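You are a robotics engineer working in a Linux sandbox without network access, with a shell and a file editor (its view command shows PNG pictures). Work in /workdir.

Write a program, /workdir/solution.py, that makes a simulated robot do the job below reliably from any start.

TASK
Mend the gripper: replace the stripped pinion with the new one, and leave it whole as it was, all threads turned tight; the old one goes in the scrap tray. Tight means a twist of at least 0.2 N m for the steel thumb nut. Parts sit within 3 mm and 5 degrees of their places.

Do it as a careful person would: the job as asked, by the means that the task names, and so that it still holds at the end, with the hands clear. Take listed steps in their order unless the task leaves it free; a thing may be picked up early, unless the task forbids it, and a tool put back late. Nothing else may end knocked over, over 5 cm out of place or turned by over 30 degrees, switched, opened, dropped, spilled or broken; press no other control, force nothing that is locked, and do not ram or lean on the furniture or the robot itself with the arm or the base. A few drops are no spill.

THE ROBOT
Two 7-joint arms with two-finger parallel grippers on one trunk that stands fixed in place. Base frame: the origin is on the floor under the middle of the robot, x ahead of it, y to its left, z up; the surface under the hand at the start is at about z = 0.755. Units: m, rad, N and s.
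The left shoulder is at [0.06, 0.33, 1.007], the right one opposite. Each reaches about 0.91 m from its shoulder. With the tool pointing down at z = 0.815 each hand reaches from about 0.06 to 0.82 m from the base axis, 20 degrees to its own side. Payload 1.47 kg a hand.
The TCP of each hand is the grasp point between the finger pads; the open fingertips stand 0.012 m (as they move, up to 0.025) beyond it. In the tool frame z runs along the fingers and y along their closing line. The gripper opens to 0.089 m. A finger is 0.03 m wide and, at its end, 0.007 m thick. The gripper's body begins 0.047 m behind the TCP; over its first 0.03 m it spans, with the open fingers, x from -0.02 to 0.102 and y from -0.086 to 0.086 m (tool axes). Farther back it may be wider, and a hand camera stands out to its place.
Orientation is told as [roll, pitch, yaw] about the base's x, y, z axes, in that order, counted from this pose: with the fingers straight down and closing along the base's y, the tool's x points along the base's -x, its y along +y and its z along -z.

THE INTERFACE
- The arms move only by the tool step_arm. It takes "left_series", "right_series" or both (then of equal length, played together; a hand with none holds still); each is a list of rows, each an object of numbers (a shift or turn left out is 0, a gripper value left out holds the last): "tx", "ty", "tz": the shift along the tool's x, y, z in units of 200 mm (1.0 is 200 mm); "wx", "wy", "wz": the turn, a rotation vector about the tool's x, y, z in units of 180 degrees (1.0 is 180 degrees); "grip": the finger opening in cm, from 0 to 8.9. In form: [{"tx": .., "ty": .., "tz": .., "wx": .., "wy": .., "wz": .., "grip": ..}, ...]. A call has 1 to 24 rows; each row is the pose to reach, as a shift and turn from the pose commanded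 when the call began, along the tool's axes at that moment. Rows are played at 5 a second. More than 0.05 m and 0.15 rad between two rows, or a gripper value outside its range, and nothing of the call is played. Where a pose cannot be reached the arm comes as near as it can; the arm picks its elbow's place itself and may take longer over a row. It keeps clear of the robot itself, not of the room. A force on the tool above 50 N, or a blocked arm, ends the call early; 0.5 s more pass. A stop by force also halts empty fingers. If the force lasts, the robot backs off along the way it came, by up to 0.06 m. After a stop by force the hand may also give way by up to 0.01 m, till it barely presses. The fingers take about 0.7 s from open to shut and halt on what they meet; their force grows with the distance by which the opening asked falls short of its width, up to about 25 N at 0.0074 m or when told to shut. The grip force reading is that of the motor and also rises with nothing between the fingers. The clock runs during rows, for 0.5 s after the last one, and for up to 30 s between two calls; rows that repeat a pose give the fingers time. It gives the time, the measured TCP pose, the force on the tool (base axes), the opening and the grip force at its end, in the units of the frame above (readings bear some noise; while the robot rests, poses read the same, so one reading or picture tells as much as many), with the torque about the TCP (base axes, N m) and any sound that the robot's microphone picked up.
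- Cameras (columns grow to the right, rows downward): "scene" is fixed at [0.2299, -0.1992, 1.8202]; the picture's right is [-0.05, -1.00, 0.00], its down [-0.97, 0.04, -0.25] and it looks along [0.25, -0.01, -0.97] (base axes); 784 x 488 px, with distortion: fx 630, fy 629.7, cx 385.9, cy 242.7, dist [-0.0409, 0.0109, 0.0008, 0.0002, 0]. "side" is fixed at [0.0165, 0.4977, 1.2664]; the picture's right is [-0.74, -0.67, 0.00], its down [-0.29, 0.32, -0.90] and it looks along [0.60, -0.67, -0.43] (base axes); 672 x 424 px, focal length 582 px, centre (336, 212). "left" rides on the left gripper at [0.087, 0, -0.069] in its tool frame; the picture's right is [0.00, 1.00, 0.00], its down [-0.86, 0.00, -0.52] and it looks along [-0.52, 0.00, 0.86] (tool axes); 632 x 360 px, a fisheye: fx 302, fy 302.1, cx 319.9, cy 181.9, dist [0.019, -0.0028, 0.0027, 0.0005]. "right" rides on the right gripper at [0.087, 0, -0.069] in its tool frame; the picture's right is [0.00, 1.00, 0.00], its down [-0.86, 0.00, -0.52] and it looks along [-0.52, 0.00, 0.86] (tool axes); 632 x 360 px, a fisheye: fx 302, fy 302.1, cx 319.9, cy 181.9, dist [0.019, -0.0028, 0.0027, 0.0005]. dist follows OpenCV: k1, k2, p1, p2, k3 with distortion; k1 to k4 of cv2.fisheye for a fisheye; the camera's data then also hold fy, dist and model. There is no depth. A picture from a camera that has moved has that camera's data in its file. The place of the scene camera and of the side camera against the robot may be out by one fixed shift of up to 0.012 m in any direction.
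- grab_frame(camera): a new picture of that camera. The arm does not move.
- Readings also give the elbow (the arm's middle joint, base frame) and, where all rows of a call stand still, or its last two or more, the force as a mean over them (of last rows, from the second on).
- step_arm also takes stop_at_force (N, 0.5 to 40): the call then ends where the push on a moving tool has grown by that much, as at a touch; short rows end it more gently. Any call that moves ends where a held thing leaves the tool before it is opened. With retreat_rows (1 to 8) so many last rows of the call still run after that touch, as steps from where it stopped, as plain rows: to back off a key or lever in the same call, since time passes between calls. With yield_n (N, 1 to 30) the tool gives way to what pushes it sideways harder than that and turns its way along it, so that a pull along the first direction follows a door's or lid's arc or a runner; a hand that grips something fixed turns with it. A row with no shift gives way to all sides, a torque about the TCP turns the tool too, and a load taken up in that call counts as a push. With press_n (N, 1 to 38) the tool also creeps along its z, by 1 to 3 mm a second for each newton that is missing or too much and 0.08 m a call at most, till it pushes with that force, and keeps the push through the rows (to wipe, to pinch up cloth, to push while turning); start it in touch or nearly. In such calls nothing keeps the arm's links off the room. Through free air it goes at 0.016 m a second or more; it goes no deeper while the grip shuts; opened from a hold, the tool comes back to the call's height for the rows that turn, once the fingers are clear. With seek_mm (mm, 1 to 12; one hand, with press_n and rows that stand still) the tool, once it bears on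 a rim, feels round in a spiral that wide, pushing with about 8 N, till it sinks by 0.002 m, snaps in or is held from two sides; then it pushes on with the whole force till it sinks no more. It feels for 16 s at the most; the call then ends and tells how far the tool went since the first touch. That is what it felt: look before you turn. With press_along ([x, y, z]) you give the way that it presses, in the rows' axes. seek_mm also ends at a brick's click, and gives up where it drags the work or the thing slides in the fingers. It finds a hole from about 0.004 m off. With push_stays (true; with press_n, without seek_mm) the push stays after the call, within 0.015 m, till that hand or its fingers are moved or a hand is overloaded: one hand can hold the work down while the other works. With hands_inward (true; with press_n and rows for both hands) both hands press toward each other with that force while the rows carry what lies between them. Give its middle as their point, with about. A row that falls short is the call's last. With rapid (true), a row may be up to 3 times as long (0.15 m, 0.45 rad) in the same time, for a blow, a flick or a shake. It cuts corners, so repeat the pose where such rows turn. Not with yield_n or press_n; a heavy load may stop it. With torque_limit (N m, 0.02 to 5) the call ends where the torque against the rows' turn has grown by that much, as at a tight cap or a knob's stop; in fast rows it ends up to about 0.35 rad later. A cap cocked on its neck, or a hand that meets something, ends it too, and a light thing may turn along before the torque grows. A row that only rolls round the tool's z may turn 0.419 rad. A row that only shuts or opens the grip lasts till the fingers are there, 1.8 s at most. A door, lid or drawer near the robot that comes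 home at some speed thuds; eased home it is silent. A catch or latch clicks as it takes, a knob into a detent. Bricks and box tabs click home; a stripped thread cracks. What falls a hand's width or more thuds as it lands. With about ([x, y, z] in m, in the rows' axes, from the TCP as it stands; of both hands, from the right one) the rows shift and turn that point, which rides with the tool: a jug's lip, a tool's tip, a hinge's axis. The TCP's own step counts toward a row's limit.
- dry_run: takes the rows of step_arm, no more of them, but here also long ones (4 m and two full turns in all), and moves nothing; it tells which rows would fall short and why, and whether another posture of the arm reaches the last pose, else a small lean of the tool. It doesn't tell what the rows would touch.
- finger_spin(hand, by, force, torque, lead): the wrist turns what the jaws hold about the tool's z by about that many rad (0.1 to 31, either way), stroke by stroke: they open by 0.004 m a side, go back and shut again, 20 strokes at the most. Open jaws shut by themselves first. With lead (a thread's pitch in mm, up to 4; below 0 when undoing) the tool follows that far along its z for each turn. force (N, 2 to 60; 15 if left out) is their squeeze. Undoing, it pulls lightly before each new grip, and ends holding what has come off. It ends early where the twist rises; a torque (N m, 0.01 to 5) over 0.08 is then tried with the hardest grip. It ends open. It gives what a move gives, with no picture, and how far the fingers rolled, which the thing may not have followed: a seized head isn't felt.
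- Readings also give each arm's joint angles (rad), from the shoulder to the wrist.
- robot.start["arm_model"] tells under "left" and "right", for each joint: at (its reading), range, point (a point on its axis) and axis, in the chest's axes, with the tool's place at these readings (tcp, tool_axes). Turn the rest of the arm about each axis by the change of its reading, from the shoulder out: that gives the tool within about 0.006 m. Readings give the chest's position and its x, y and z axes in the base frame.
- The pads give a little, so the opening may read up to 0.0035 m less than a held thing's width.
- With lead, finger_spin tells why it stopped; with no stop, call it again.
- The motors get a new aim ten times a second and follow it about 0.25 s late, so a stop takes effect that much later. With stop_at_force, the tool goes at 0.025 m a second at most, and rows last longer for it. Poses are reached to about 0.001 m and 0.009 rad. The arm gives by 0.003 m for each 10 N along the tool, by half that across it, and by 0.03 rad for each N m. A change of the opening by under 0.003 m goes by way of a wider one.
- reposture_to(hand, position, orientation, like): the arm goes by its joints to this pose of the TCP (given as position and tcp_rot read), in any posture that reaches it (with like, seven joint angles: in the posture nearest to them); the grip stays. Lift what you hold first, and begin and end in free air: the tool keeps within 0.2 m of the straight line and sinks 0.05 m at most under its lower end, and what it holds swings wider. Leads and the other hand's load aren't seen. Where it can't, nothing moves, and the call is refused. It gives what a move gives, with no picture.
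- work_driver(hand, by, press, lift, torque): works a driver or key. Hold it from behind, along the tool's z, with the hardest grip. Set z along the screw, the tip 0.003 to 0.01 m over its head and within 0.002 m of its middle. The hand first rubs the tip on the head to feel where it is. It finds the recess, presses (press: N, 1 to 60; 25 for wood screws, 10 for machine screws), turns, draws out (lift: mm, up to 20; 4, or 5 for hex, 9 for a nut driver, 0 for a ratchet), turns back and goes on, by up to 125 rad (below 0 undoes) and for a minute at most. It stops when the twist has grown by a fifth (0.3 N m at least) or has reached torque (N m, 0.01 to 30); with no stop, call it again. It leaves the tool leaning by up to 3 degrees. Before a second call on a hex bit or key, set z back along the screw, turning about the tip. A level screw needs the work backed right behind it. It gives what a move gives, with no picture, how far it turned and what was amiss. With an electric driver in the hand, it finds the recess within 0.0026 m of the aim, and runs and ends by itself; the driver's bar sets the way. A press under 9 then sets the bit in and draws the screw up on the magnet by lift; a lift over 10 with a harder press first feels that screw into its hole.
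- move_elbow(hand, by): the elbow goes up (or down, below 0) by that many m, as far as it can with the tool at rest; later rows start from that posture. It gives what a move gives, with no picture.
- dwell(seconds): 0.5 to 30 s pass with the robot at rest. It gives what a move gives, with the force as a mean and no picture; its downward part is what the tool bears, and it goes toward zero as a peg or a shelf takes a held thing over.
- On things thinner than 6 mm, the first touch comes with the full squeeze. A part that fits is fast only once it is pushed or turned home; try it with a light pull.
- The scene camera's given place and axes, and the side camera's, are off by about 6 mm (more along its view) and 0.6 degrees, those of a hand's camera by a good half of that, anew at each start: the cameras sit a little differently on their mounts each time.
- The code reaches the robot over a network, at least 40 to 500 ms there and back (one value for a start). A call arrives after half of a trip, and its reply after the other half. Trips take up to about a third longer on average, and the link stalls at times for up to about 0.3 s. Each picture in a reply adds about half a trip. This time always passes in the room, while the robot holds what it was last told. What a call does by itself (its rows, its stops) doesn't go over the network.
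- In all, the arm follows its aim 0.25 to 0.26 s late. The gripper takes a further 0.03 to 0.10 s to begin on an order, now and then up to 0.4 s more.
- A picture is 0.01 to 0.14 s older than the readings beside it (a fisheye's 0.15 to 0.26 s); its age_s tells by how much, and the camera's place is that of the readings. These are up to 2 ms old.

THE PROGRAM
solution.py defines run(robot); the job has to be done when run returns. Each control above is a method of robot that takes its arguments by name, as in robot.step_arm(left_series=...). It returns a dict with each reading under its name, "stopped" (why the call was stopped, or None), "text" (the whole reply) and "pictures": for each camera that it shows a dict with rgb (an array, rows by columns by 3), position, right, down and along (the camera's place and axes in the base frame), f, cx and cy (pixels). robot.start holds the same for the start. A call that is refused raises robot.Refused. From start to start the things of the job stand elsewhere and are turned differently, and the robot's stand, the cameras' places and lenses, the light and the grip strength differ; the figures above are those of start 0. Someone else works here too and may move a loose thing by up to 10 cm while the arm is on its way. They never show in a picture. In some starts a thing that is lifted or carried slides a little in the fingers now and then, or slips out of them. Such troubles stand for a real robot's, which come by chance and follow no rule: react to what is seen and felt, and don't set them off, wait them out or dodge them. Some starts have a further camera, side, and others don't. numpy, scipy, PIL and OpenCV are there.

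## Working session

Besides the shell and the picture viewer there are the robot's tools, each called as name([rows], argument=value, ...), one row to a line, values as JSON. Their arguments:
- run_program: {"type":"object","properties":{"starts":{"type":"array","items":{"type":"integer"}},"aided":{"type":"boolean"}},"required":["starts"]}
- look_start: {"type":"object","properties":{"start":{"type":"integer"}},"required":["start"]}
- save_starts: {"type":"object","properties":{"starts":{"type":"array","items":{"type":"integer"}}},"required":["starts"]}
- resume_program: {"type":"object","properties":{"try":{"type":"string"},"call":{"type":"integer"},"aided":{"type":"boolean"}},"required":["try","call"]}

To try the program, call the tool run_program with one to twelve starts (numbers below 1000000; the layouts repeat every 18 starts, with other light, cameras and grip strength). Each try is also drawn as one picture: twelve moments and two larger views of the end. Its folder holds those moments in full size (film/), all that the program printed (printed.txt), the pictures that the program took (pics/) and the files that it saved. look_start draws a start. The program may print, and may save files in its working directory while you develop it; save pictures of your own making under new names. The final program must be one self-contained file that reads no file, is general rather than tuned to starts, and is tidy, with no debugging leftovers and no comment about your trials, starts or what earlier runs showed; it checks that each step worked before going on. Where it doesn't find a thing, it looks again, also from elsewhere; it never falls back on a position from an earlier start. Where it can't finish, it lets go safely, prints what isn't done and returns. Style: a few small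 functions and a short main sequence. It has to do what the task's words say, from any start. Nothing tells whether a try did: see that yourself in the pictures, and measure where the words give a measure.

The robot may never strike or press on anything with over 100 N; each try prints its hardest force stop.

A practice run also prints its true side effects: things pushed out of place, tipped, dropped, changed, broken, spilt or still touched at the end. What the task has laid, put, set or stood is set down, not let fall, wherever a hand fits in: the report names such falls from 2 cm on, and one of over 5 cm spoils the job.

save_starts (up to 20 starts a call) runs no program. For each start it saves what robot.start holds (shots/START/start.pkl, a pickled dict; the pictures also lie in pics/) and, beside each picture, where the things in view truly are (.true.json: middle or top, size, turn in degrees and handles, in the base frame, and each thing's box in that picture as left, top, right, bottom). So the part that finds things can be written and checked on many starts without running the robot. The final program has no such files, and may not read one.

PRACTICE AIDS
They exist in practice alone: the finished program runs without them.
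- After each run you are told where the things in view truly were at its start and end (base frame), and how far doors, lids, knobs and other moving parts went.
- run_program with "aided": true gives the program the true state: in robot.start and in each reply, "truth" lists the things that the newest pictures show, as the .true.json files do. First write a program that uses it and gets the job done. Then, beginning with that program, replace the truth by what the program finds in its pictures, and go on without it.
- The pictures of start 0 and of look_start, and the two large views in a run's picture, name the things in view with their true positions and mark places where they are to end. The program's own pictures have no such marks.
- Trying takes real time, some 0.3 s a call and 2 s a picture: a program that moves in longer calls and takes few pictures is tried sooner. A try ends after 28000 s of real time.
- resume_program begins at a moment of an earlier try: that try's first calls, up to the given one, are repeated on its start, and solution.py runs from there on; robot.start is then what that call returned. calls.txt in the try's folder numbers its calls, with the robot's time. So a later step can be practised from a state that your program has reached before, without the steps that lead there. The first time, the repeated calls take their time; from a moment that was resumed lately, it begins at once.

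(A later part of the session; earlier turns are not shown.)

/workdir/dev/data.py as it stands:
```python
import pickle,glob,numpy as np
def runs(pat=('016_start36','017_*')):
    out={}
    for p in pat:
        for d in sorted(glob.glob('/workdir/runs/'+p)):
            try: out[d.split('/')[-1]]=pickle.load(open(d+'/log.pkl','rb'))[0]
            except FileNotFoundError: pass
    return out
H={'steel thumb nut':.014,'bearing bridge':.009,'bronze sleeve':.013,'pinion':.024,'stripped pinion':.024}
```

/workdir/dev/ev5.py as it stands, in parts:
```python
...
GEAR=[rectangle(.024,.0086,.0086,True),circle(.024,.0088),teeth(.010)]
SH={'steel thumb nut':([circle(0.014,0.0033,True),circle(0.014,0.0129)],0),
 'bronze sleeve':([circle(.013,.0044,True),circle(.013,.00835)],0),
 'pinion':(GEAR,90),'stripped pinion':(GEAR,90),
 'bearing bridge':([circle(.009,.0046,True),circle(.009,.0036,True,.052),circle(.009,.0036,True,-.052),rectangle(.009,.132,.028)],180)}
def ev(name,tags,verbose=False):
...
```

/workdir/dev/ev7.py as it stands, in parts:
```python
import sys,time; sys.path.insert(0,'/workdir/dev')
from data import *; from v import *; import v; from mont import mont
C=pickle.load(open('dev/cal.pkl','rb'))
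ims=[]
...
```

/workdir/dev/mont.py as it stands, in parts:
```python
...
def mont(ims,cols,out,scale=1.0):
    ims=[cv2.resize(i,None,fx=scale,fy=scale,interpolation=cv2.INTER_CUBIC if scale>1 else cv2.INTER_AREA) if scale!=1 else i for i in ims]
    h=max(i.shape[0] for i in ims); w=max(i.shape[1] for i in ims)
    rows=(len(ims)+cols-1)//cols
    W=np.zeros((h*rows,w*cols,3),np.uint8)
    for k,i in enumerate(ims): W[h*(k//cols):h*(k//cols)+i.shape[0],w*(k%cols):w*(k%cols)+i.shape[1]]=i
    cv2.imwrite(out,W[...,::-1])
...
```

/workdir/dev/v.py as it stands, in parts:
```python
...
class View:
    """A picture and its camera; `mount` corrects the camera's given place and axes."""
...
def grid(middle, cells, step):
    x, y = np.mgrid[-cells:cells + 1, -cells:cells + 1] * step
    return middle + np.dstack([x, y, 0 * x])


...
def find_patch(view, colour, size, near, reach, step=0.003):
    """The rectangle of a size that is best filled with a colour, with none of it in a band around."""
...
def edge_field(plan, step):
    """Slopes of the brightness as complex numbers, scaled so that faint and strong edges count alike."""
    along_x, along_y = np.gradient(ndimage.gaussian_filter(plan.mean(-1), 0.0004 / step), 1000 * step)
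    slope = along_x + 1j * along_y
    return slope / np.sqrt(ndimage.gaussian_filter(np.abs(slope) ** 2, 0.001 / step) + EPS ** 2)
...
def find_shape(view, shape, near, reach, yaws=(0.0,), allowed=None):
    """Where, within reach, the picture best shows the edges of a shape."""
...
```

View /workdir/view/a.png

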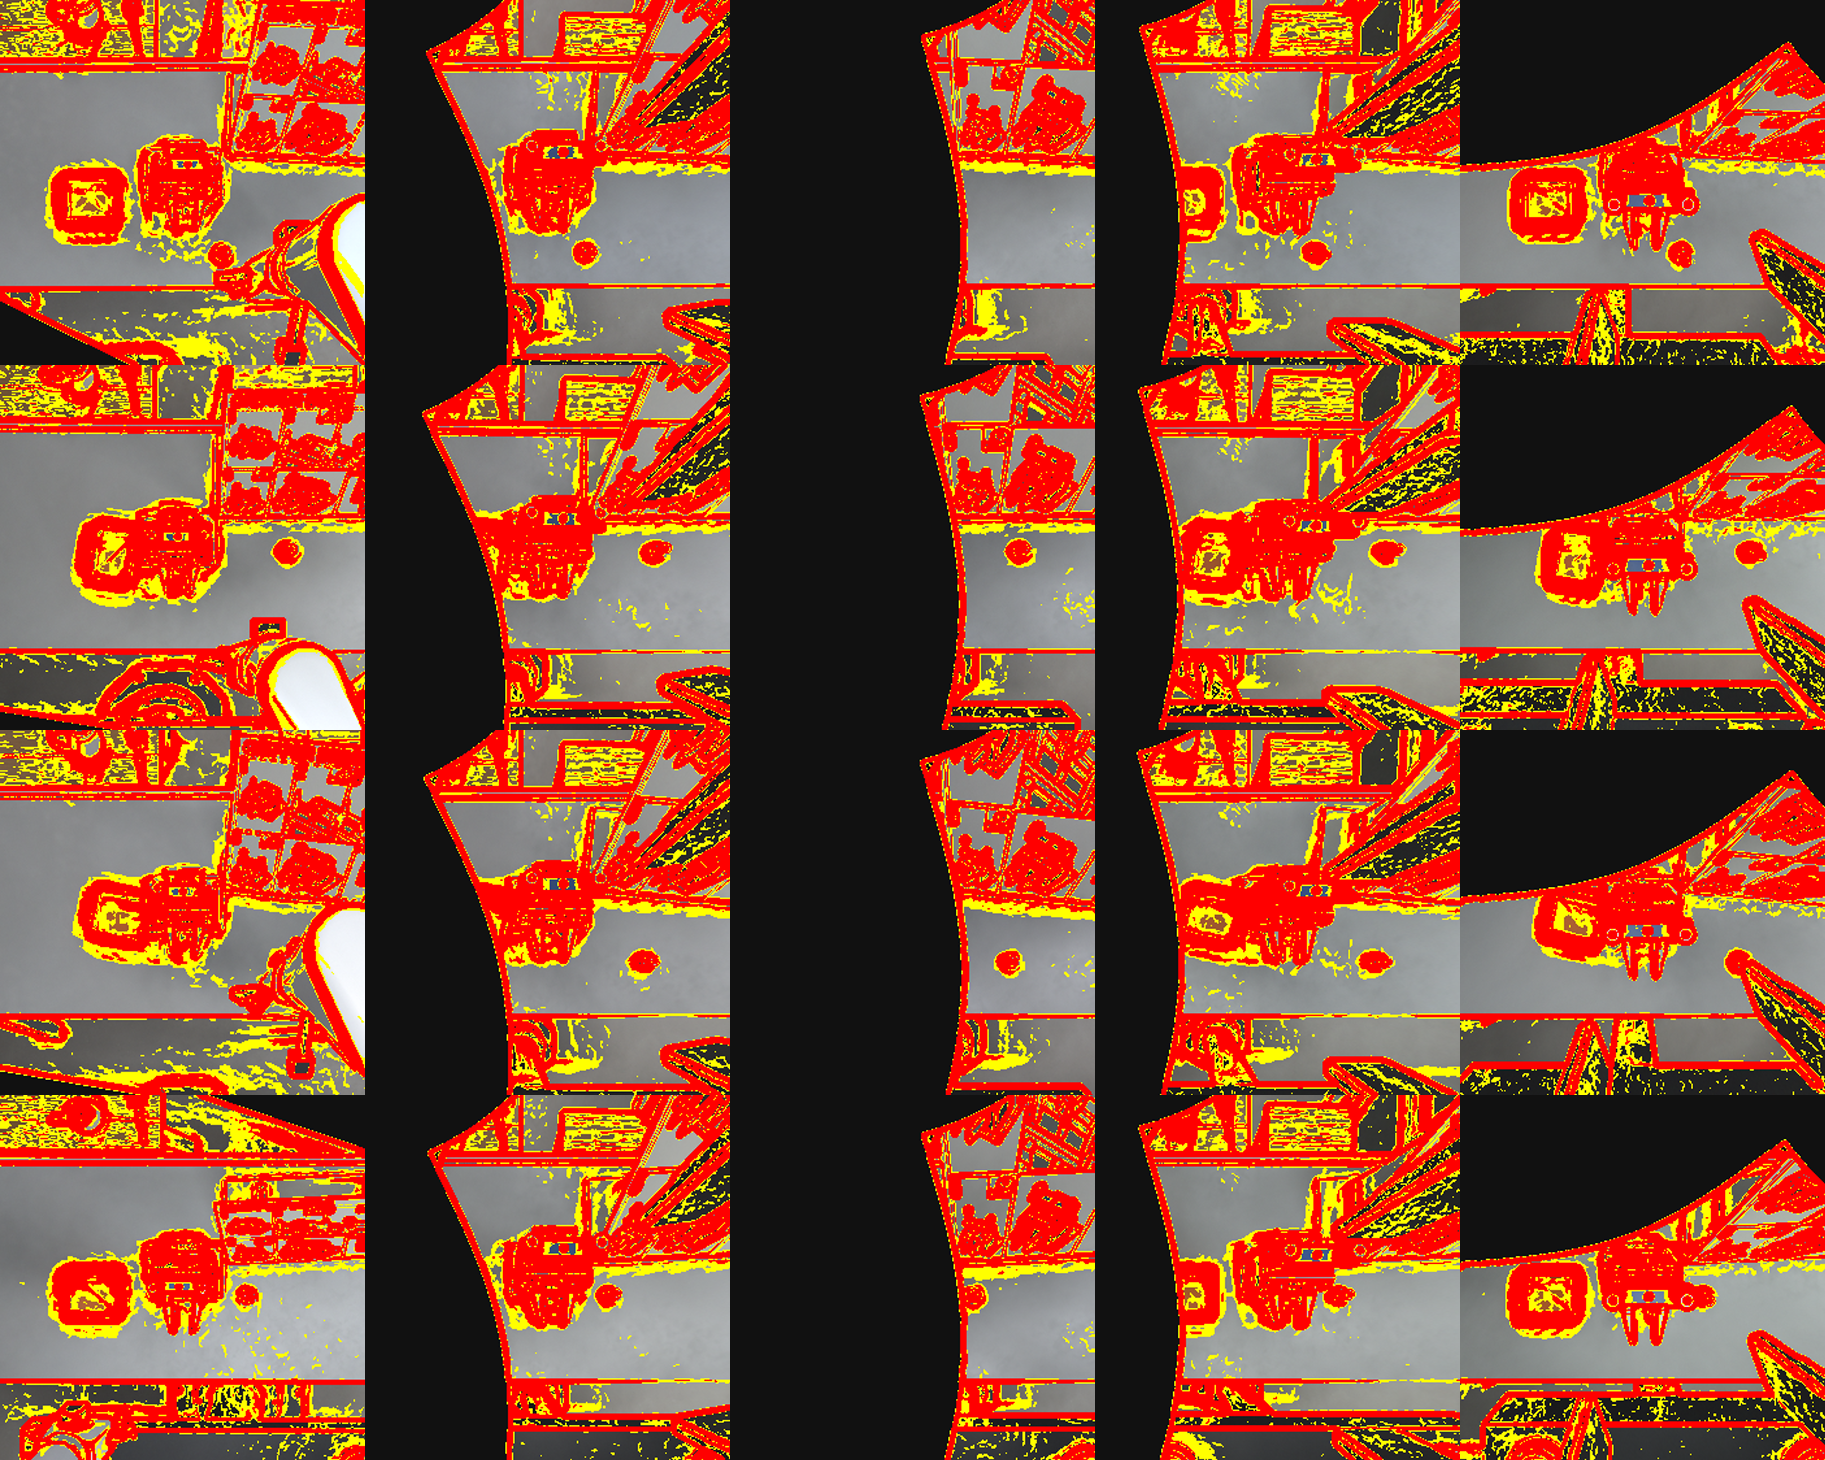

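```bash
cd /workdir && grep -c via runs/017_*/notes.txt | tr '\n' ' '; cat > dev/ev8.py <<'E'
import sys,time; sys.path.insert(0,'/workdir/dev')
from data import *; from v import *; import v; from mont import mont
C=pickle.load(open('dev/cal.pkl','rb'))
CELL=0.004; N=110
def bare_table(view,middle):
    plan=view.plan(middle,N,CELL)
    slope=np.sqrt(np.mean([ndimage.gaussian_gradient_magnitude(plan[...,k],0.8)**2 for k in range(3)],axis=0))
    smooth=(slope<TH)&(plan.mean(-1)>-0.9)&(np.ptp(plan,axis=-1)<0.4)
    cores,_=ndimage.label(ndimage.distance_transform_edt(smooth)*CELL>0.018)
    ring=np.linalg.norm(grid(0,N,CELL),axis=-1)<0.19
    keep=[k for k in np.unique(cores[ring]) if k and (cores==k).sum()*CELL**2>0.005]
    return ndimage.distance_transform_edt(~np.isin(cores,keep))*CELL<=0.022 if keep else smooth&False
TH=float(sys.argv[1])
ims=[]
for r,L in runs().items():
    mid=np.r_[C[r][6:8],0.755]; B=[]
    for l in [l for l in L if l['tag'] in('scene','survey','cal')]:
        view=View(l,C[r][:6] if l['tag']!='scene' else np.zeros(6))
        if l['tag']=='scene':
            g=find_patch(view,blue,(0.085,0.028),mid+[0,0,0.107],0.05); view.position=view.position+np.r_[(mid-g.place)[:2],0]
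            base=np.clip(np.exp(view.plan(mid,N,CELL))*130,0,255)
        B.append(bare_table(view,mid))
    B=np.array(B); im=base.copy()
    im[B[0]]=im[B[0]]*0.5+[0,0,120]; m=B[1:].any(0); im[m]=im[m]*[0.5,0.5,1]+[0,120,0]
    im[N-60,::4]=(255,0,0)
    im=np.ascontiguousarray(im.astype(np.uint8)[::-1,::-1]); cv2.putText(im,r[-2:],(2,12),0,0.45,(255,255,0),1); ims.append(im)
mont(ims,5,'view/a.png',1.7)
E
python dev/ev8.py 0.025
```

```text
runs/017_start37/notes.txt:0 runs/017_start38/notes.txt:0 runs/017_start39/notes.txt:0 runs/017_start41/notes.txt:0 runs/017_start43/notes.txt:0 runs/017_start44/notes.txt:0 runs/017_start46/notes.txt:0 runs/017_start47/notes.txt:0 runs/017_start48/notes.txt:0 runs/017_start50/notes.txt:0 runs/017_start52/notes.txt:0 runs/017_start53/notes.txt:0 
```

View /workdir/view/a.png

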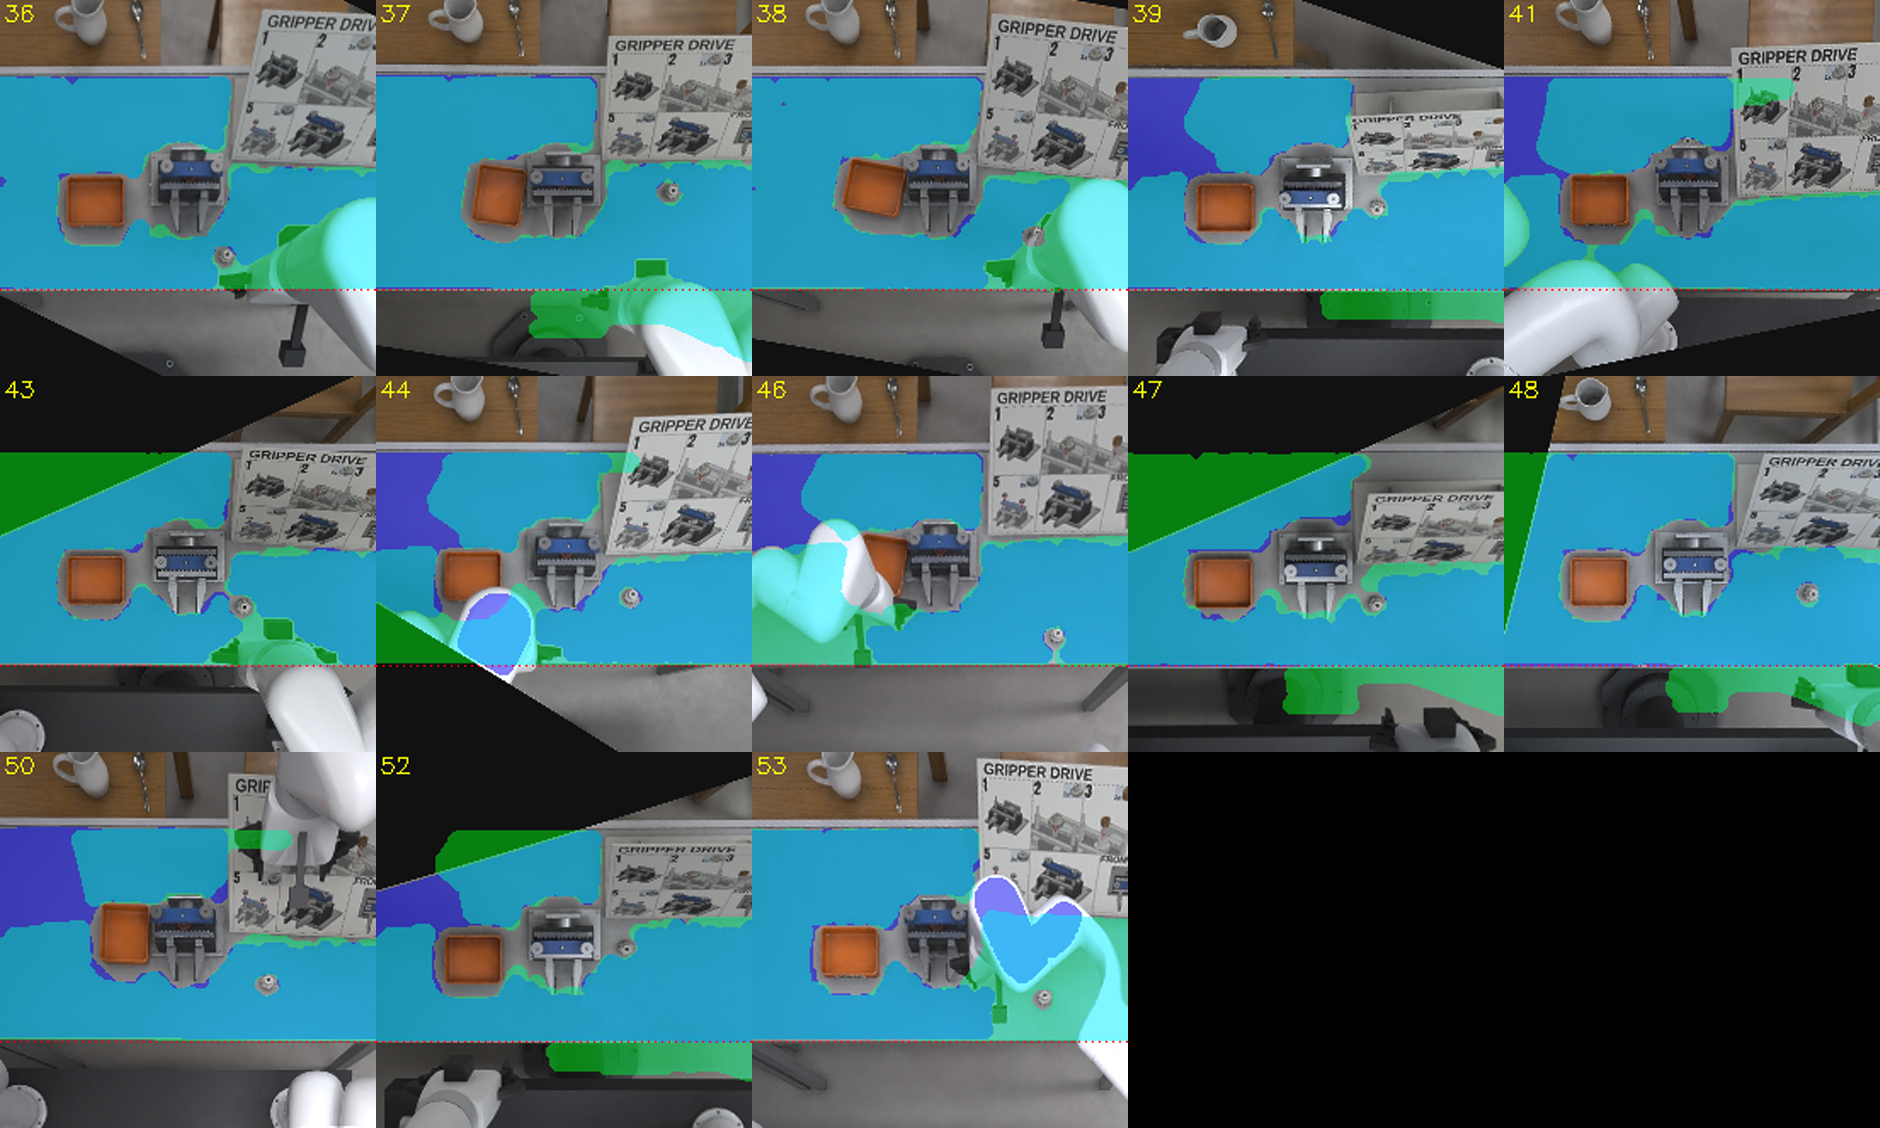

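```bash
cd /workdir && cat > dev/ev8.py <<'E'
import sys,time; sys.path.insert(0,'/workdir/dev')
from data import *; from v import *; import v; from mont import mont
C=pickle.load(open('dev/cal.pkl','rb'))
CELL=0.004; N=110
def bare_table(view,middle):
    plan=view.plan(middle,N,CELL)
    slope=np.sqrt(np.mean([ndimage.gaussian_gradient_magnitude(plan[...,k],0.8)**2 for k in range(3)],axis=0))
    edges,_=ndimage.label(slope>TH,np.ones((3,3)))
    strong=np.isin(edges,edges[slope>TH2])
    smooth=~strong&(plan.mean(-1)>-0.9)&(np.ptp(plan,axis=-1)<0.4)
    cores,_=ndimage.label(ndimage.distance_transform_edt(smooth)*CELL>0.018)
    ring=np.linalg.norm(grid(0,N,CELL),axis=-1)<0.19
    keep=[k for k in np.unique(cores[ring]) if k and (cores==k).sum()*CELL**2>0.005]
    return ndimage.distance_transform_edt(~np.isin(cores,keep))*CELL<=0.022 if keep else smooth&False
TH=float(sys.argv[1]); TH2=float(sys.argv[2])
ims=[]
for r,L in runs().items():
    mid=np.r_[C[r][6:8],0.755]; B=[]
    base=np.clip(np.exp(View(L[0]).plan(mid,N,CELL))*130,0,255)
    for l in [l for l in L if l['tag'] in('survey','cal')]:
        B.append(bare_table(View(l,C[r][:6]),mid))
    n=np.array(B).sum(0); im=base.copy()
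    im[n>1]=im[n>1]*0.5+[0,0,120]; im[n==1]=im[n==1]*0.5+[0,120,0]
    im[N-60,::4]=(255,0,0)
    im=np.ascontiguousarray(im.astype(np.uint8)[::-1,::-1]); cv2.putText(im,r[-2:],(2,12),0,0.45,(255,255,0),1); ims.append(im)
mont(ims,5,'view/a.png',1.5)
E
python dev/ev8.py 0.014 0.03
```

```text
(no output)
```

View /workdir/view/a.png

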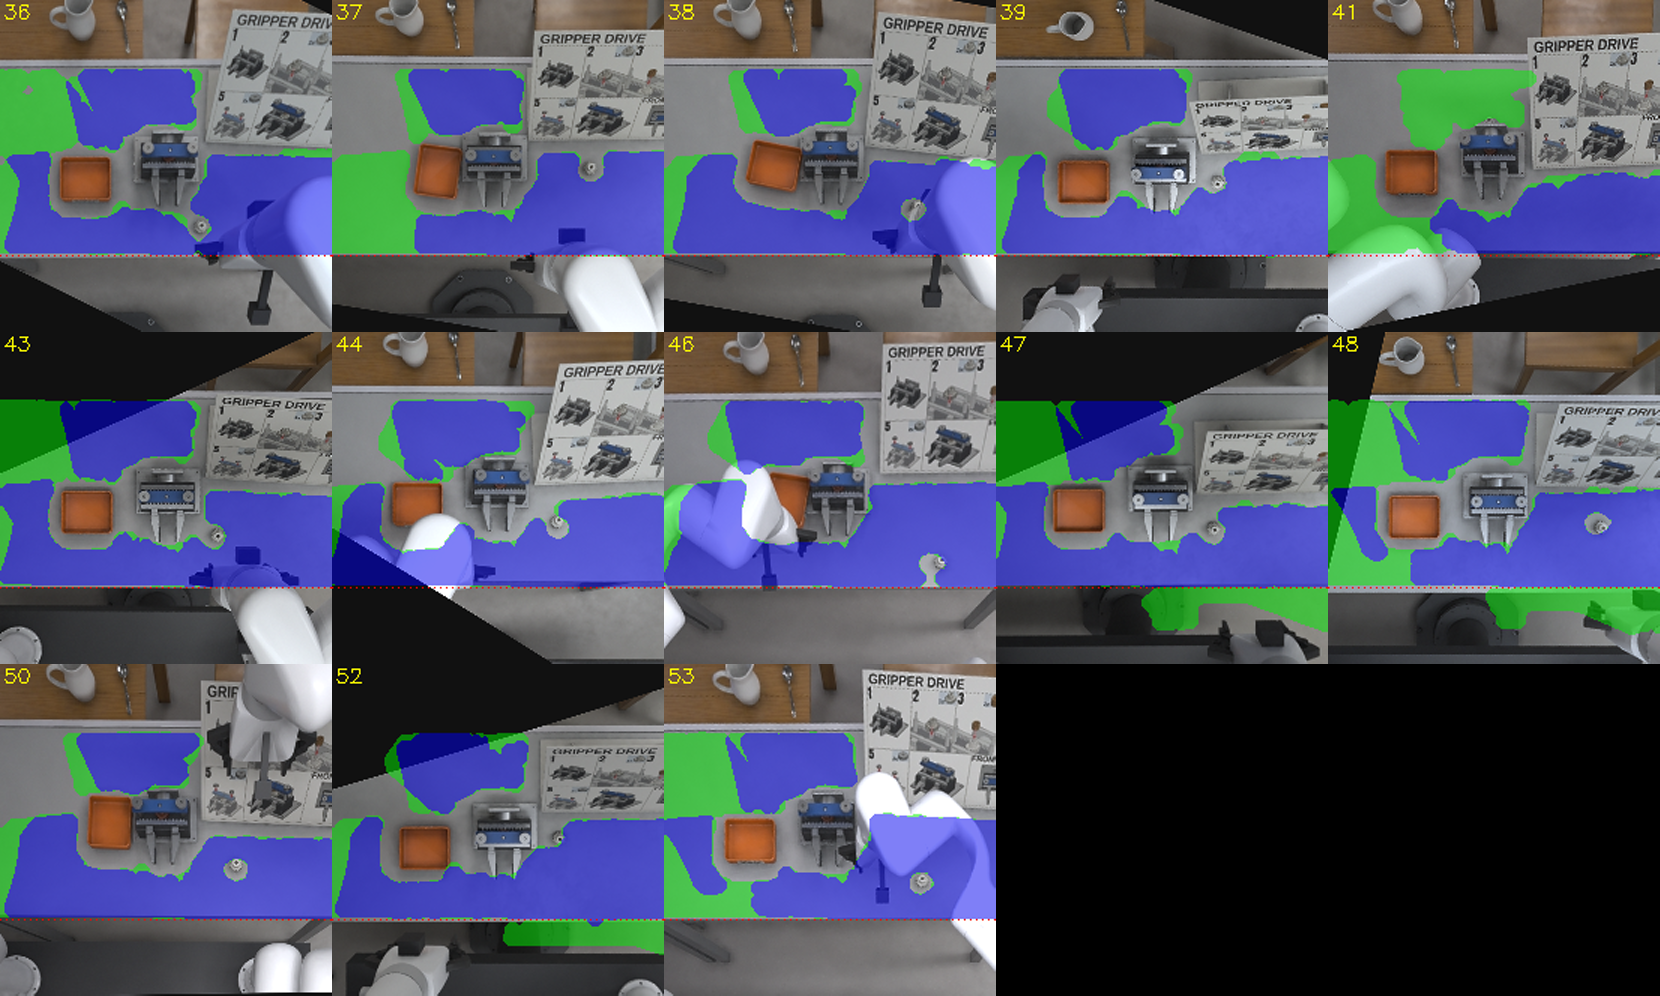

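```bash
cd /workdir && cat > dev/ev9.py <<'E'
import sys,time; sys.path.insert(0,'/workdir/dev')
from data import *; from v import *; import v; from mont import mont
from ev5 import GEAR
np.set_printoptions(precision=2,suppress=True,linewidth=220)
C=pickle.load(open('dev/cal.pkl','rb'))
for r,L in runs().items():
    mid=np.r_[C[r][6:8],0.755]; out=[]
    T={}
    for l in L[:9]: T.update({o['name']:o for o in l['truth']})
    P=np.array(T['pinion']['centre'])-[0,0,0.012]
    for l in [l for l in L if l['tag'] in('survey','cal')]:
        view=View(l,C[r][:6])
        s=find_shape(view,GEAR,mid+[-0.05,-0.05,0],0.3,np.radians(np.arange(0,90,7.5)))
        e=np.linalg.norm((s.place-P)[:2])
        out.append(f"{s.score:.2f}{' ' if e<0.008 else 'x'}")
    tr=[]
    for l in [l for l in L if l['tag'] in('scene','survey','cal','tray')]:
        view=View(l,C[r][:6] if l['tag']!='scene' else np.zeros(6))
        t=[o for o in l['truth'] if o['name']=='scrap'] or [T['scrap']]
        g=find_patch(view,orange,(0.13,0.11),mid+[0,0.1,0.024],0.3,0.004)
        tr.append(f"{g.score:.2f}/{1000*np.linalg.norm((g.place-t[0]['top'])[:2]):.0f}/{(np.degrees(g.yaw)-t[0]['yaw']+90)%180-90:.0f}")
    print(r[-2:],np.round(P-mid,2)[:2],*out,'|',*tr)
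E
time python dev/ev9.py
```

```text
36 [-0.16 -0.09] 0.78  0.42x 0.70  0.81  0.81  0.38x 0.42x | 0.93/3/0 0.00/288/-45 0.00/116/-45 0.52/23/-90 0.96/2/0 0.95/2/0 0.00/356/-85 0.98/2/0 0.69/1/0
37 [-0.01 -0.25] 0.60  0.76  0.45  0.76  0.71  0.57  0.82  | 0.88/14/-2 0.43/26/53 0.00/48/53 0.87/2/-2 0.92/5/-2 0.93/1/-2 0.11/45/-37 0.94/7/3 0.58/1/-2
38 [-0.11 -0.22] 0.67  0.85  0.46  0.37x 0.39x 0.60  0.87  | 0.95/6/2 0.37/32/-33 0.00/49/-33 0.89/3/2 0.91/4/2 0.94/6/2 0.08/58/-33 0.93/3/2 0.82/3/2
39 [-0.04 -0.14] 0.75  0.95  0.62  0.84  0.37x 0.50  0.83  | 0.91/10/0 0.01/288/-45 0.00/117/-45 0.56/22/-90 0.95/2/0 0.96/2/0 0.00/353/-90 0.01/75/-45 0.31/0/0
41 [0.09 0.01] 0.41x 0.42x 0.48  0.61  0.66  0.71  0.37x | 0.97/12/0 0.01/294/45 0.00/116/-45 0.54/22/-90 0.97/2/0 0.97/2/0 0.00/117/85 0.21/44/-45 0.34/0/0
43 [-0.1  -0.13] 0.84  0.91  0.73  0.75  0.68  0.85  0.97  | 0.89/7/0 0.01/114/-45 0.00/115/-45 0.63/17/-90 0.95/3/0 0.95/3/0 0.00/118/-45 0.98/3/0 0.41/3/0
44 [-0.08 -0.16] 0.73  0.85  0.61  0.79  0.32x 0.81  0.83  | 0.78/16/0 0.02/137/-45 0.00/117/-45 0.65/17/-90 0.96/3/0 0.95/3/0 0.01/403/80 0.05/70/-45 0.35/3/0
46 [-0.18 -0.27] 0.61  0.81  0.51  0.38x 0.37x 0.55  0.74  | 0.54/27/1 0.55/5/1 0.00/39/56 0.86/3/1 0.92/4/1 0.92/4/1 0.17/41/-34 0.52/27/76
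47 [-0.09 -0.14] 0.76  0.91  0.59  0.75  0.58  0.78  0.90  | 0.78/10/0 0.05/329/5 0.00/116/-45 0.63/18/-90 0.95/2/0 0.95/2/0 0.01/406/20 0.97/2/0 0.40/1/0
48 [-0.07 -0.28] 0.63  0.81  0.54  0.73  0.71  0.70  0.85  | 0.68/12/0 0.01/291/-45 0.00/115/-45 0.57/20/-90 0.95/2/0 0.96/2/0 0.00/117/-85 0.98/2/0 0.42/0/0
50 [-0.11 -0.19] 0.73  0.91  0.63  0.77  0.37x 0.77  0.97  | 0.97/9/2 0.50/16/-18 0.00/43/47 0.92/1/2 0.87/1/2 0.87/1/2 0.05/58/47 0.94/1/2 0.67/1/-3
52 [-0.02 -0.14] 0.61  0.83  0.47  0.77  0.72  0.35x 0.72  | 0.91/22/0 0.00/117/-45 0.00/117/-45 0.54/20/-90 0.96/2/0 0.97/2/0 0.00/117/-45 0.00/116/-45 0.41/1/0
53 [-0.14 -0.24] 0.67  0.84  0.53  0.34x 0.37x 0.70  0.87  | 0.94/7/0 0.01/291/-45 0.00/115/-15 0.58/20/-90 0.95/2/0 0.96/2/0 0.00/117/-85 0.99/2/0 0.51/0/0
real	1m59.874s
user	1m57.745s
sys	0m3.387s
```

```bash
cd /workdir
grep -h "free after" runs/017_*/notes.txt | awk '{printf "%.1f ", $3}'; echo; grep -h "spot" runs/017_*/notes.txt | awk '{printf "%s %s %s %.3f; ", $2,$3,$4,$NF}'; echo; grep -n -B6 -A8 "fell short" runs/017_start52/notes.txt | cut -c1-160; grep -h "  fit\|seek\|wiggle" runs/017_*/notes.txt | sed 's/steel thumb //;s/bearing //;s/bronze //;s/True//' | tr -s ' \n' ' '; cat dev/calls.py
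```

```text
38.9 39.6 39.2 40.3 38.7 39.1 39.3 38.8 40.2 37.9 38.5 39.5 38.5 37.6 37.9 38.4 38.9 39.6 40.2 37.9 39.0 39.4 38.4 39.2 
[-0.17 0.1 ] 0.057; [-0.09 -0.19] 0.05643580423808986 0.056; [-0.17 -0.17] 0.05300000000000005 0.053; [-0.16 0.18] 0.057999999999999996 0.058; [-0.15 0.11] 0.05499999999999994 0.055; [-0.06 -0.31] 0.05961543424315551 0.060; [-0.17 -0.36] 0.056000000000000064 0.056; [-0.18 -0.17] 0.04882622246293486 0.049; [0.1 0.16] 0.05700000000000027 0.057; [-0.17 0.09] 0.05315072906367347 0.053; [-0.14 -0.17] 0.06264982043070813 0.063; [0.1 0.24] 0.05900000000000005 0.059; [0.15 0.09] 0.05600000000000027 0.056; [1.80000000e-01 3.33066907e-16] 0.059000000000000274 0.059; [-0.11 -0.19] 0.061400325732034806 0.061; [0.1 0.16] 0.05693856338194709 0.057; [0.19 0.18] 0.05968249324550715 0.060; [-0.17 0.1 ] 0.054; [-0.05 -0.22] 0.06229767250868999 0.062; [0.16 0.03] 0.06200000000000036 0.062; [-0.17 0.18] 0.051999999999999935 0.052; [-0.17 0.1 ] 0.054; [-0.17 -0.17] 0.057000000000000065 0.057; [-0.17 0.23] 0.04599999999999993 0.046; [2.22044605e-16 3.50000000e-01] 0.062000000000000666 0.062; [-0.16 0.11] 0.06099999999999994 0.061; [-0.16 0.2 ] 0.061; [-0.17 0.1 ] 0.054; [-0.08 -0.23] 0.05999999999999983 0.060; [-0.17 -0.17] 0.04699999999999993 0.047; [-0.17 0.18] 0.05199999999999999 0.052; [-0.05 -0.19] 0.056000000000000105 0.056; [-0.17 0.1 ] 0.054; [-0.15 -0.17] 0.055946402922797456 0.056; [-0.17 0.18] 0.05199999999999999 0.052; [-0.14 0.11] 0.05590169943749515 0.056; [-0.14 0.19] 0.054000000000000076 0.054; [0.16 0.03] 0.06000000000000036 0.060; [-0.08 -0.27] 0.05499999999999988 0.055; [0.1 0.16] 0.05700000000000027 0.057; [-0.17 0.1 ] 0.054; [-0.14 -0.17] 0.06264982043070813 0.063; [0.1 0.24] 0.05900000000000008 0.059; [-0.03 -0.19] 0.07999999999999985 0.080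; [-0.17 0.1 ] 0.054; [-0.03 -0.33] 0.06100000000000011 0.061; [-0.17 0.18] 0.051999999999999935 0.052; 
46-  wiggle -1.7
47-  look fitted pinion off [0.0, 0.0, 0.0] yaw 92.0 tilt 0
48-transfer bronze sleeve fit 392.7
49-  look high bronze sleeve off [-1.0, -1.0, -0.5] yaw -90.0 tilt 0
50-  heading 90.0 0.032229683523112694
51-  look near bronze sleeve off [0.0, 0.0, 0.0] yaw -90.0 tilt 0
52:TROUBLE the left hand fell short
53-transfer bronze sleeve fit 401.4
54-  look high bronze sleeve off [4.3, -2.9, -0.5] yaw -90.0 tilt 0
55-  heading 90.0 0.032229683523112694
56-  look near bronze sleeve off [0.0, 0.0, 0.0] yaw -90.0 tilt 0
57-  look held bronze sleeve off [0.0, 0.6, 0.5] yaw -90.0 tilt 0
58-  look held bronze sleeve off [0.6, 0.3, 0.7] yaw -90.0 tilt 0
59-   STOP 434.4 stopped in row 9 (left hand): the force on the tool changed by as much
60-  fit bronze sleeve True 0.1
 fit pinion 19.5 wiggle -0.6 fit sleeve 20.8 seek 0.3 fit bridge 20.5 seek -0.1 fit nut 0.6 fit nut 0.2 fit pinion -0.2 fit sleeve 0.2 fit bridge 0.2 fit nut -0.0 fit nut False 0.6 fit pinion 0.4 fit sleeve 0.2 fit bridge 0.2 fit nut 0.5 fit nut 5.8 seek -1.2 fit pinion 19.9 wiggle 4.1 wiggle -1.2 fit sleeve -0.2 fit bridge 20.4 seek -0.3 fit nut 0.5 fit nut 6.9 seek 0.4 fit pinion 0.1 fit sleeve -0.2 fit bridge -0.6 fit nut 5.9 seek 0.1 fit nut -0.6 fit pinion 44.4 seek -0.4 fit sleeve 0.6 fit bridge 0.8 fit pinion -0.3 fit sleeve 20.5 seek -0.2 fit bridge 0.2 fit nut 5.5 seek -0.8 fit nut 5.3 seek -0.7 fit pinion 43.6 wiggle 14.9 wiggle -1.2 fit sleeve 20.3 seek 0.0 fit bridge 0.1 fit nut 0.4 fit nut -0.0 fit pinion 44.0 seek 0.1 fit sleeve -0.3 fit bridge -0.2 fit nut 0.3 fit nut 0.5 fit pinion 8.0 wiggle -1.7 fit sleeve 0.1 fit bridge -0.4 fit nut 0.3 fit nut 0.5 fit pinion 18.9 wiggle -1.2 fit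 sleeve 0.3 fit bridge 5.8 wiggle 0.2 fit nut -1.4 fit nut 0.3 import pickle,sys,numpy as np
def show(run,t0,t1,name):
    LOG,C=pickle.load(open(f'/workdir/runs/{run}/log.pkl','rb'))
    for k,(n,side,kw,t,p,rot,w,F,stop,line,elb) in enumerate(C):
        if t0<=t<=t1:
            print(k,n[:4],t,np.round(p,4).tolist(),np.round(rot,3).tolist(),w,F,{a:b for a,b in kw.items() if a!='camera'},(stop or '')[15:60],[l[1:] for l in line if l[0]==name])
if __name__=='__main__': show(sys.argv[1],float(sys.argv[2]),float(sys.argv[3]),sys.argv[4])
```

```bash
cd /workdir && sed -i 's/ndimage.gaussian_filter(plan.mean(-1), 0.0004 \/ step)/ndimage.gaussian_filter(plan[..., 0], 0.0004 \/ step)/' dev/v.py && cat > dev/ev10.py <<'E'
import sys; sys.path.insert(0,'/workdir/dev')
from ev5 import *
ev('bearing bridge',('high','near','held','seat','fitted'))
ev('bronze sleeve',('high','near','seat','fitted'))
ev('stripped pinion',('seat','scrapped'))
ev('pinion',('near','fitted'))
E
python dev/ev10.py; python dev/ev6.py "bearing bridge" high,near,held 0.08 12
```

```text
bearing bridge  high     n= 14 err rms [0.57 1.93 0.24] max [1.15 7.   0.58] score min/med [0.55 1.15] false max/med [0.55 0.51] margin 0.0 each [1.24 1.13 1.   1.28] [0.02 0.72 0.36 1.07]
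bearing bridge  near     n= 14 err rms [0.63 2.05 0.25] max [1.18 7.   0.62] score min/med [0.55 1.13] false max/med [0.55 0.48] margin 0.0 each [1.34 1.17 0.68 1.28] [-0.05  0.42  0.43  1.01]
bearing bridge  held     n= 49 err rms [0.59 0.83 0.46] max [1.25 2.32 1.04] score min/med [0.62 1.05] false max/med [1.04 0.47] margin -0.0 each [1.2  1.08 0.84 1.16] [0.38 0.28 0.14 0.88]
bearing bridge  seat     n= 13 err rms [0.43 4.92 2.04] max [1.08 6.99 6.35] score min/med [0.44 0.53] false max/med [0.56 0.53] margin -0.03 each [0.12 0.71 0.28 0.98] [-0.02  0.24  0.07  0.22]
bearing bridge  fitted   n= 12 err rms [0.46 3.92 2.94] max [0.77 7.   6.27] score min/med [0.42 0.5 ] false max/med [0.57 0.49] margin -0.02 each [0.67 0.51 0.38 0.56] [-0.09  0.24 -0.08  0.21]
bronze sleeve   high     n= 17 err rms [0.59 0.75 0.  ] max [1.32 1.36 0.  ] score min/med [0.86 1.12] false max/med [0.81 0.48] margin 0.32 each [1.15 1.08] [1.05 0.66]
bronze sleeve   near     n= 13 err rms [0.68 0.89 0.  ] max [1.65 1.42 0.  ] score min/med [1.39 1.6 ] false max/med [0.31 0.  ] margin 1.12 each [1.35 1.86] [1.23 1.5 ]
bronze sleeve   seat     n= 12 err rms [0.4  0.65 0.  ] max [0.76 1.27 0.  ] score min/med [1.16 1.3 ] false max/med [0.32 0.  ] margin 1.03 each [1.05 1.59] [0.99 1.26]
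bronze sleeve   fitted   n= 12 err rms [0.63 0.79 0.  ] max [1.12 1.31 0.  ] score min/med [1.11 1.2 ] false max/med [0.56 0.45] margin 0.58 each [0.97 1.41] [0.87 1.26]
stripped pinion seat     n= 12 err rms [0.47 0.4  0.59] max [1.   0.74 1.31] score min/med [0.57 0.63] false max/med [0.35 0.3 ] margin 0.25 each [0.91 0.62 0.41] [0.78 0.32 0.33]
stripped pinion scrapped n= 12 err rms [0.45 0.54 1.1 ] max [0.81 0.86 3.33] score min/med [0.7  0.84] false max/med [0.37 0.35] margin 0.37 each [1.14 0.86 0.55] [1.01 0.65 0.15]
pinion          near     n= 14 err rms [0.6  0.72 0.34] max [1.42 1.33 0.64] score min/med [0.86 1.06] false max/med [0.38 0.21] margin 0.52 each [1.26 1.13 0.93] [1.09 0.43 0.78]
pinion          fitted   n= 12 err rms [0.48 0.69 0.36] max [0.82 1.19 0.7 ] score min/med [0.6 0.7] false max/med [0.35 0.28] margin 0.3 each [0.99 0.35 0.75] [0.92 0.22 0.63]
```

View /workdir/view/a.png

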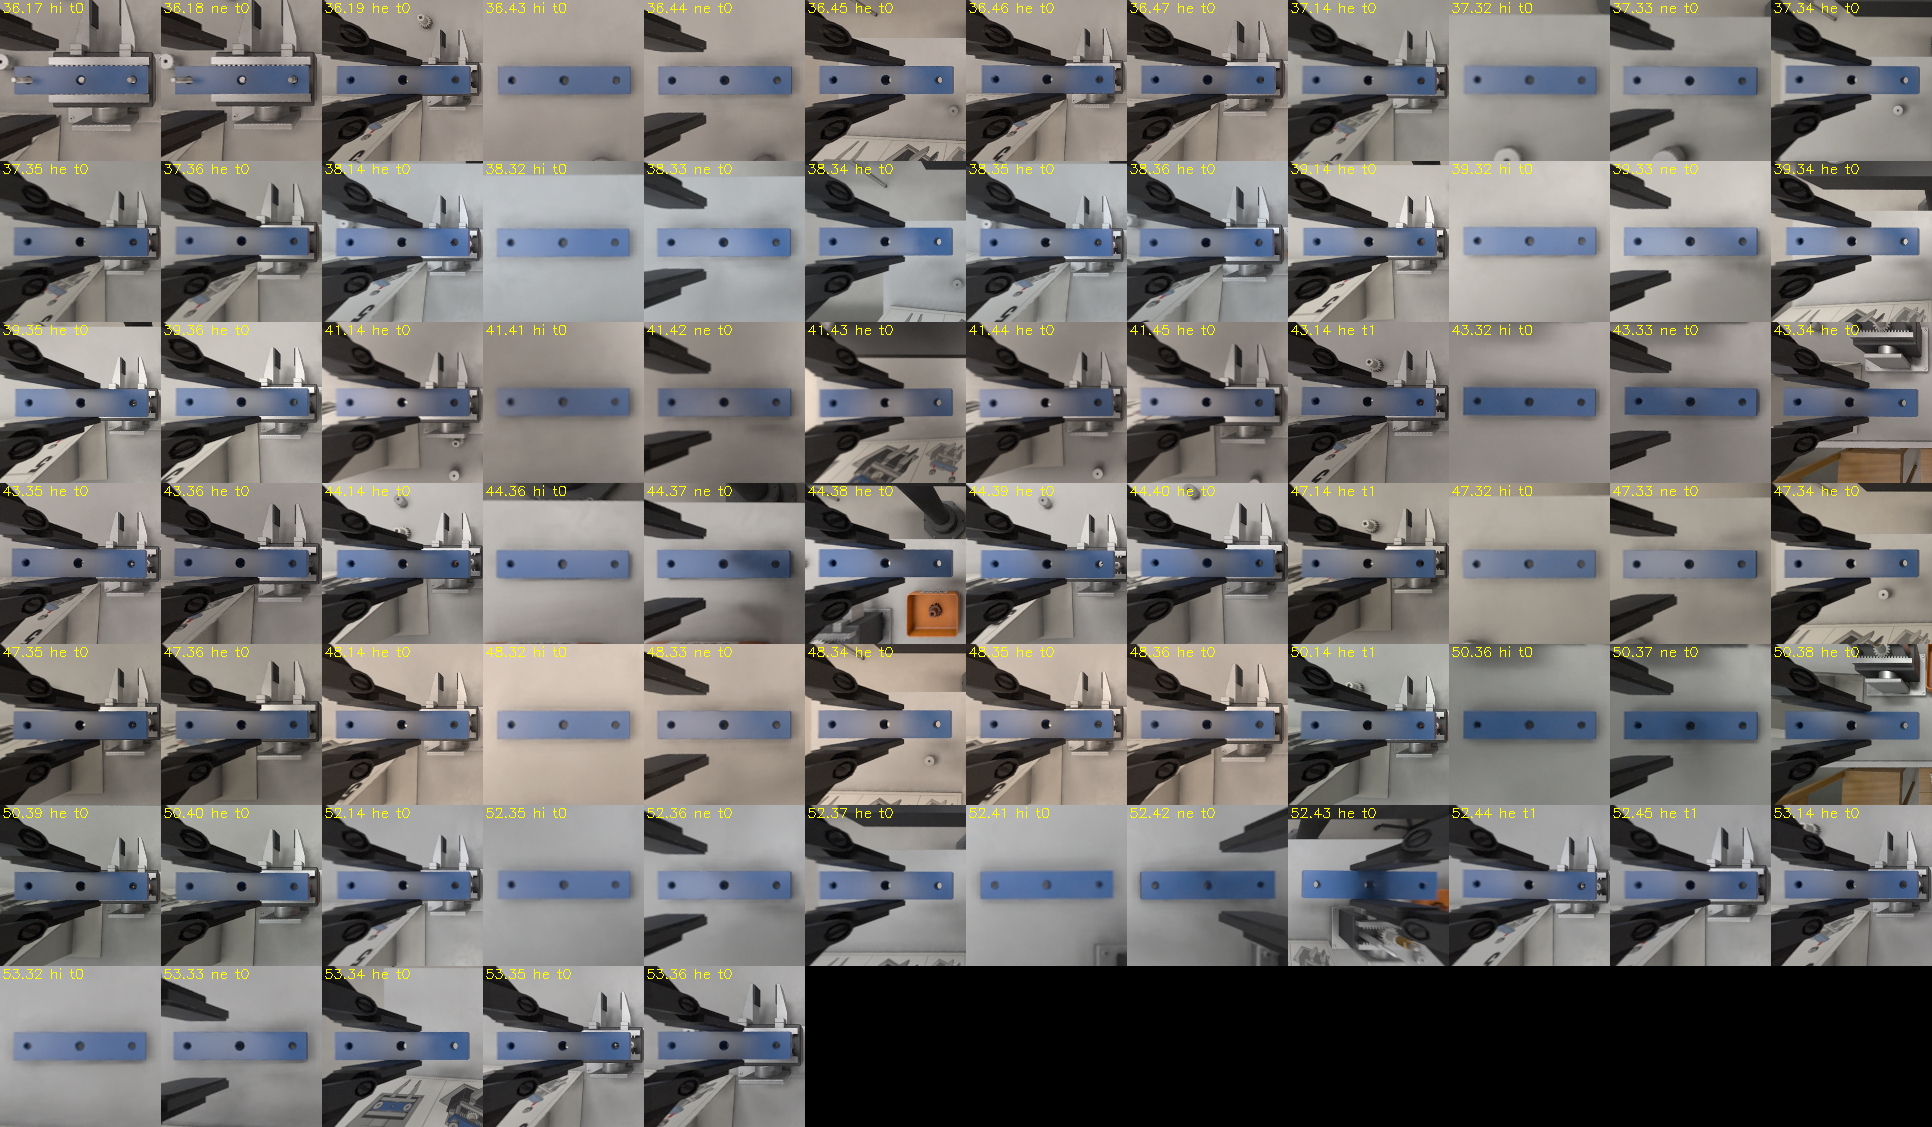

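```bash
cd /workdir && python - <<'E'
import pickle,numpy as np
LOG,C=pickle.load(open('runs/017_start52/log.pkl','rb'))
for k,(n,side,kw,t,p,rot,w,F,stop,line,elb) in enumerate(C):
    if 392<=t<=404: print(k,n[:4],t,np.round(p,4).tolist(),np.round(rot,2).tolist(),w,F,(stop or '')[15:60],np.round(elb,2).tolist(),[l[1:4] for l in line if l[0]=='bronze sleeve'])
E
sed -i "s/circle(.009,.0046,True),circle(.009,.0036,True,.052),circle(.009,.0036,True,-.052)/circle(.009,.0046),circle(.009,.0036,False,.052),circle(.009,.0036,False,-.052)/" dev/ev5.py; python - <<'E'
import sys; sys.path.insert(0,'/workdir/dev')
from ev5 import *
ev('bearing bridge',('high','near','held','seat','fitted'))
E
```

```text
223 step 392.7 [0.5207, 0.0279, 0.9273] [0.0, 0.0, -2.49] 0.0294 [-0.2, 0.4, -0.1]  [0.17, 0.24, 1.27] [(0.619, 0.269, 0.761)]
224 grab 392.7 [0.5207, 0.0279, 0.9273] [0.0, 0.0, -2.49] 0.0294 [-0.2, 0.4, -0.1]  [0.17, 0.24, 1.27] [(0.619, 0.269, 0.761)]
225 step 395.5 [0.6165, 0.2709, 0.9289] [-0.0, 0.0, -1.56] 0.0294 [-0.2, -0.6, 0.5]  [0.2, 0.28, 1.26] [(0.619, 0.269, 0.761)]
226 grab 395.5 [0.6165, 0.2709, 0.9289] [-0.0, 0.0, -1.56] 0.0294 [-0.2, -0.6, 0.5]  [0.2, 0.28, 1.26] [(0.619, 0.269, 0.761)]
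227 step 396.9 [0.6165, 0.2706, 0.9292] [-0.0, 0.0, -1.56] 0.0294 [0.2, -0.1, 0.1]  [0.2, 0.28, 1.26] [(0.619, 0.269, 0.761)]
228 step 398.3 [0.6138, 0.2707, 0.8212] [-0.0, 0.0, -1.56] 0.0294 [0.7, -0.2, -0.1]  [0.23, 0.26, 1.24] [(0.619, 0.269, 0.761)]
229 grab 398.3 [0.6138, 0.2707, 0.8212] [-0.0, 0.0, -1.56] 0.0294 [0.7, -0.2, -0.1]  [0.23, 0.26, 1.24] [(0.619, 0.269, 0.761)]
230 step 399.7 [0.6147, 0.2719, 0.7915] [-0.0, 0.0, -1.56] 0.0294 [-0.5, -0.4, -0.5]  [0.25, 0.25, 1.23] [(0.619, 0.269, 0.761)]
231 step 401.4 [0.6116, 0.2722, 0.9372] [0.0, 0.0, -1.56] 0.0294 [0.3, -0.5, 0.0]  [0.19, 0.28, 1.27] [(0.619, 0.269, 0.761)]
232 grab 401.4 [0.6116, 0.2722, 0.9372] [0.0, 0.0, -1.56] 0.0294 [0.3, -0.5, 0.0]  [0.19, 0.28, 1.27] [(0.619, 0.269, 0.761)]
233 step 402.8 [0.613, 0.2723, 0.9367] [0.0, 0.0, -1.57] 0.0294 [0.1, 0.4, -0.4]  [0.19, 0.28, 1.27] [(0.619, 0.269, 0.761)]
234 grab 402.8 [0.613, 0.2723, 0.9367] [0.0, 0.0, -1.57] 0.0294 [0.1, 0.4, -0.4]  [0.19, 0.28, 1.27] [(0.619, 0.269, 0.761)]
bearing bridge  high     n= 14 err rms [0.61 0.49 0.33] max [1.1  1.04 0.56] score min/med [0.83 1.23] false max/med [0.58 0.46] margin 0.55 each [1.47 1.24 1.03 1.21] [0.73 0.51 0.73 0.74]
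bearing bridge  near     n= 14 err rms [0.56 0.87 0.36] max [1.07 1.81 0.78] score min/med [0.74 1.39] false max/med [0.55 0.48] margin 0.41 each [1.81 1.39 1.07 1.23] [0.57 0.51 0.68 0.7 ]
bearing bridge  held     n= 49 err rms [0.56 0.69 0.51] max [1.22 2.34 1.09] score min/med [0.79 1.23] false max/med [0.58 0.52] margin 0.37 each [1.56 1.22 1.02 1.12] [0.41 0.92 0.36 0.84]
bearing bridge  seat     n= 13 err rms [0.72 1.25 0.6 ] max [1.46 1.77 0.95] score min/med [0.57 0.73] false max/med [0.78 0.32] margin -0.0 each [1.02 0.5  0.87 0.53] [0.89 0.25 0.3  0.28]
bearing bridge  fitted   n= 12 err rms [0.84 1.1  0.54] max [1.43 1.57 0.84] score min/med [0.63 0.74] false max/med [0.4  0.29] margin 0.32 each [0.96 0.51 0.83 0.65] [0.76 0.2  0.38 0.43]
```

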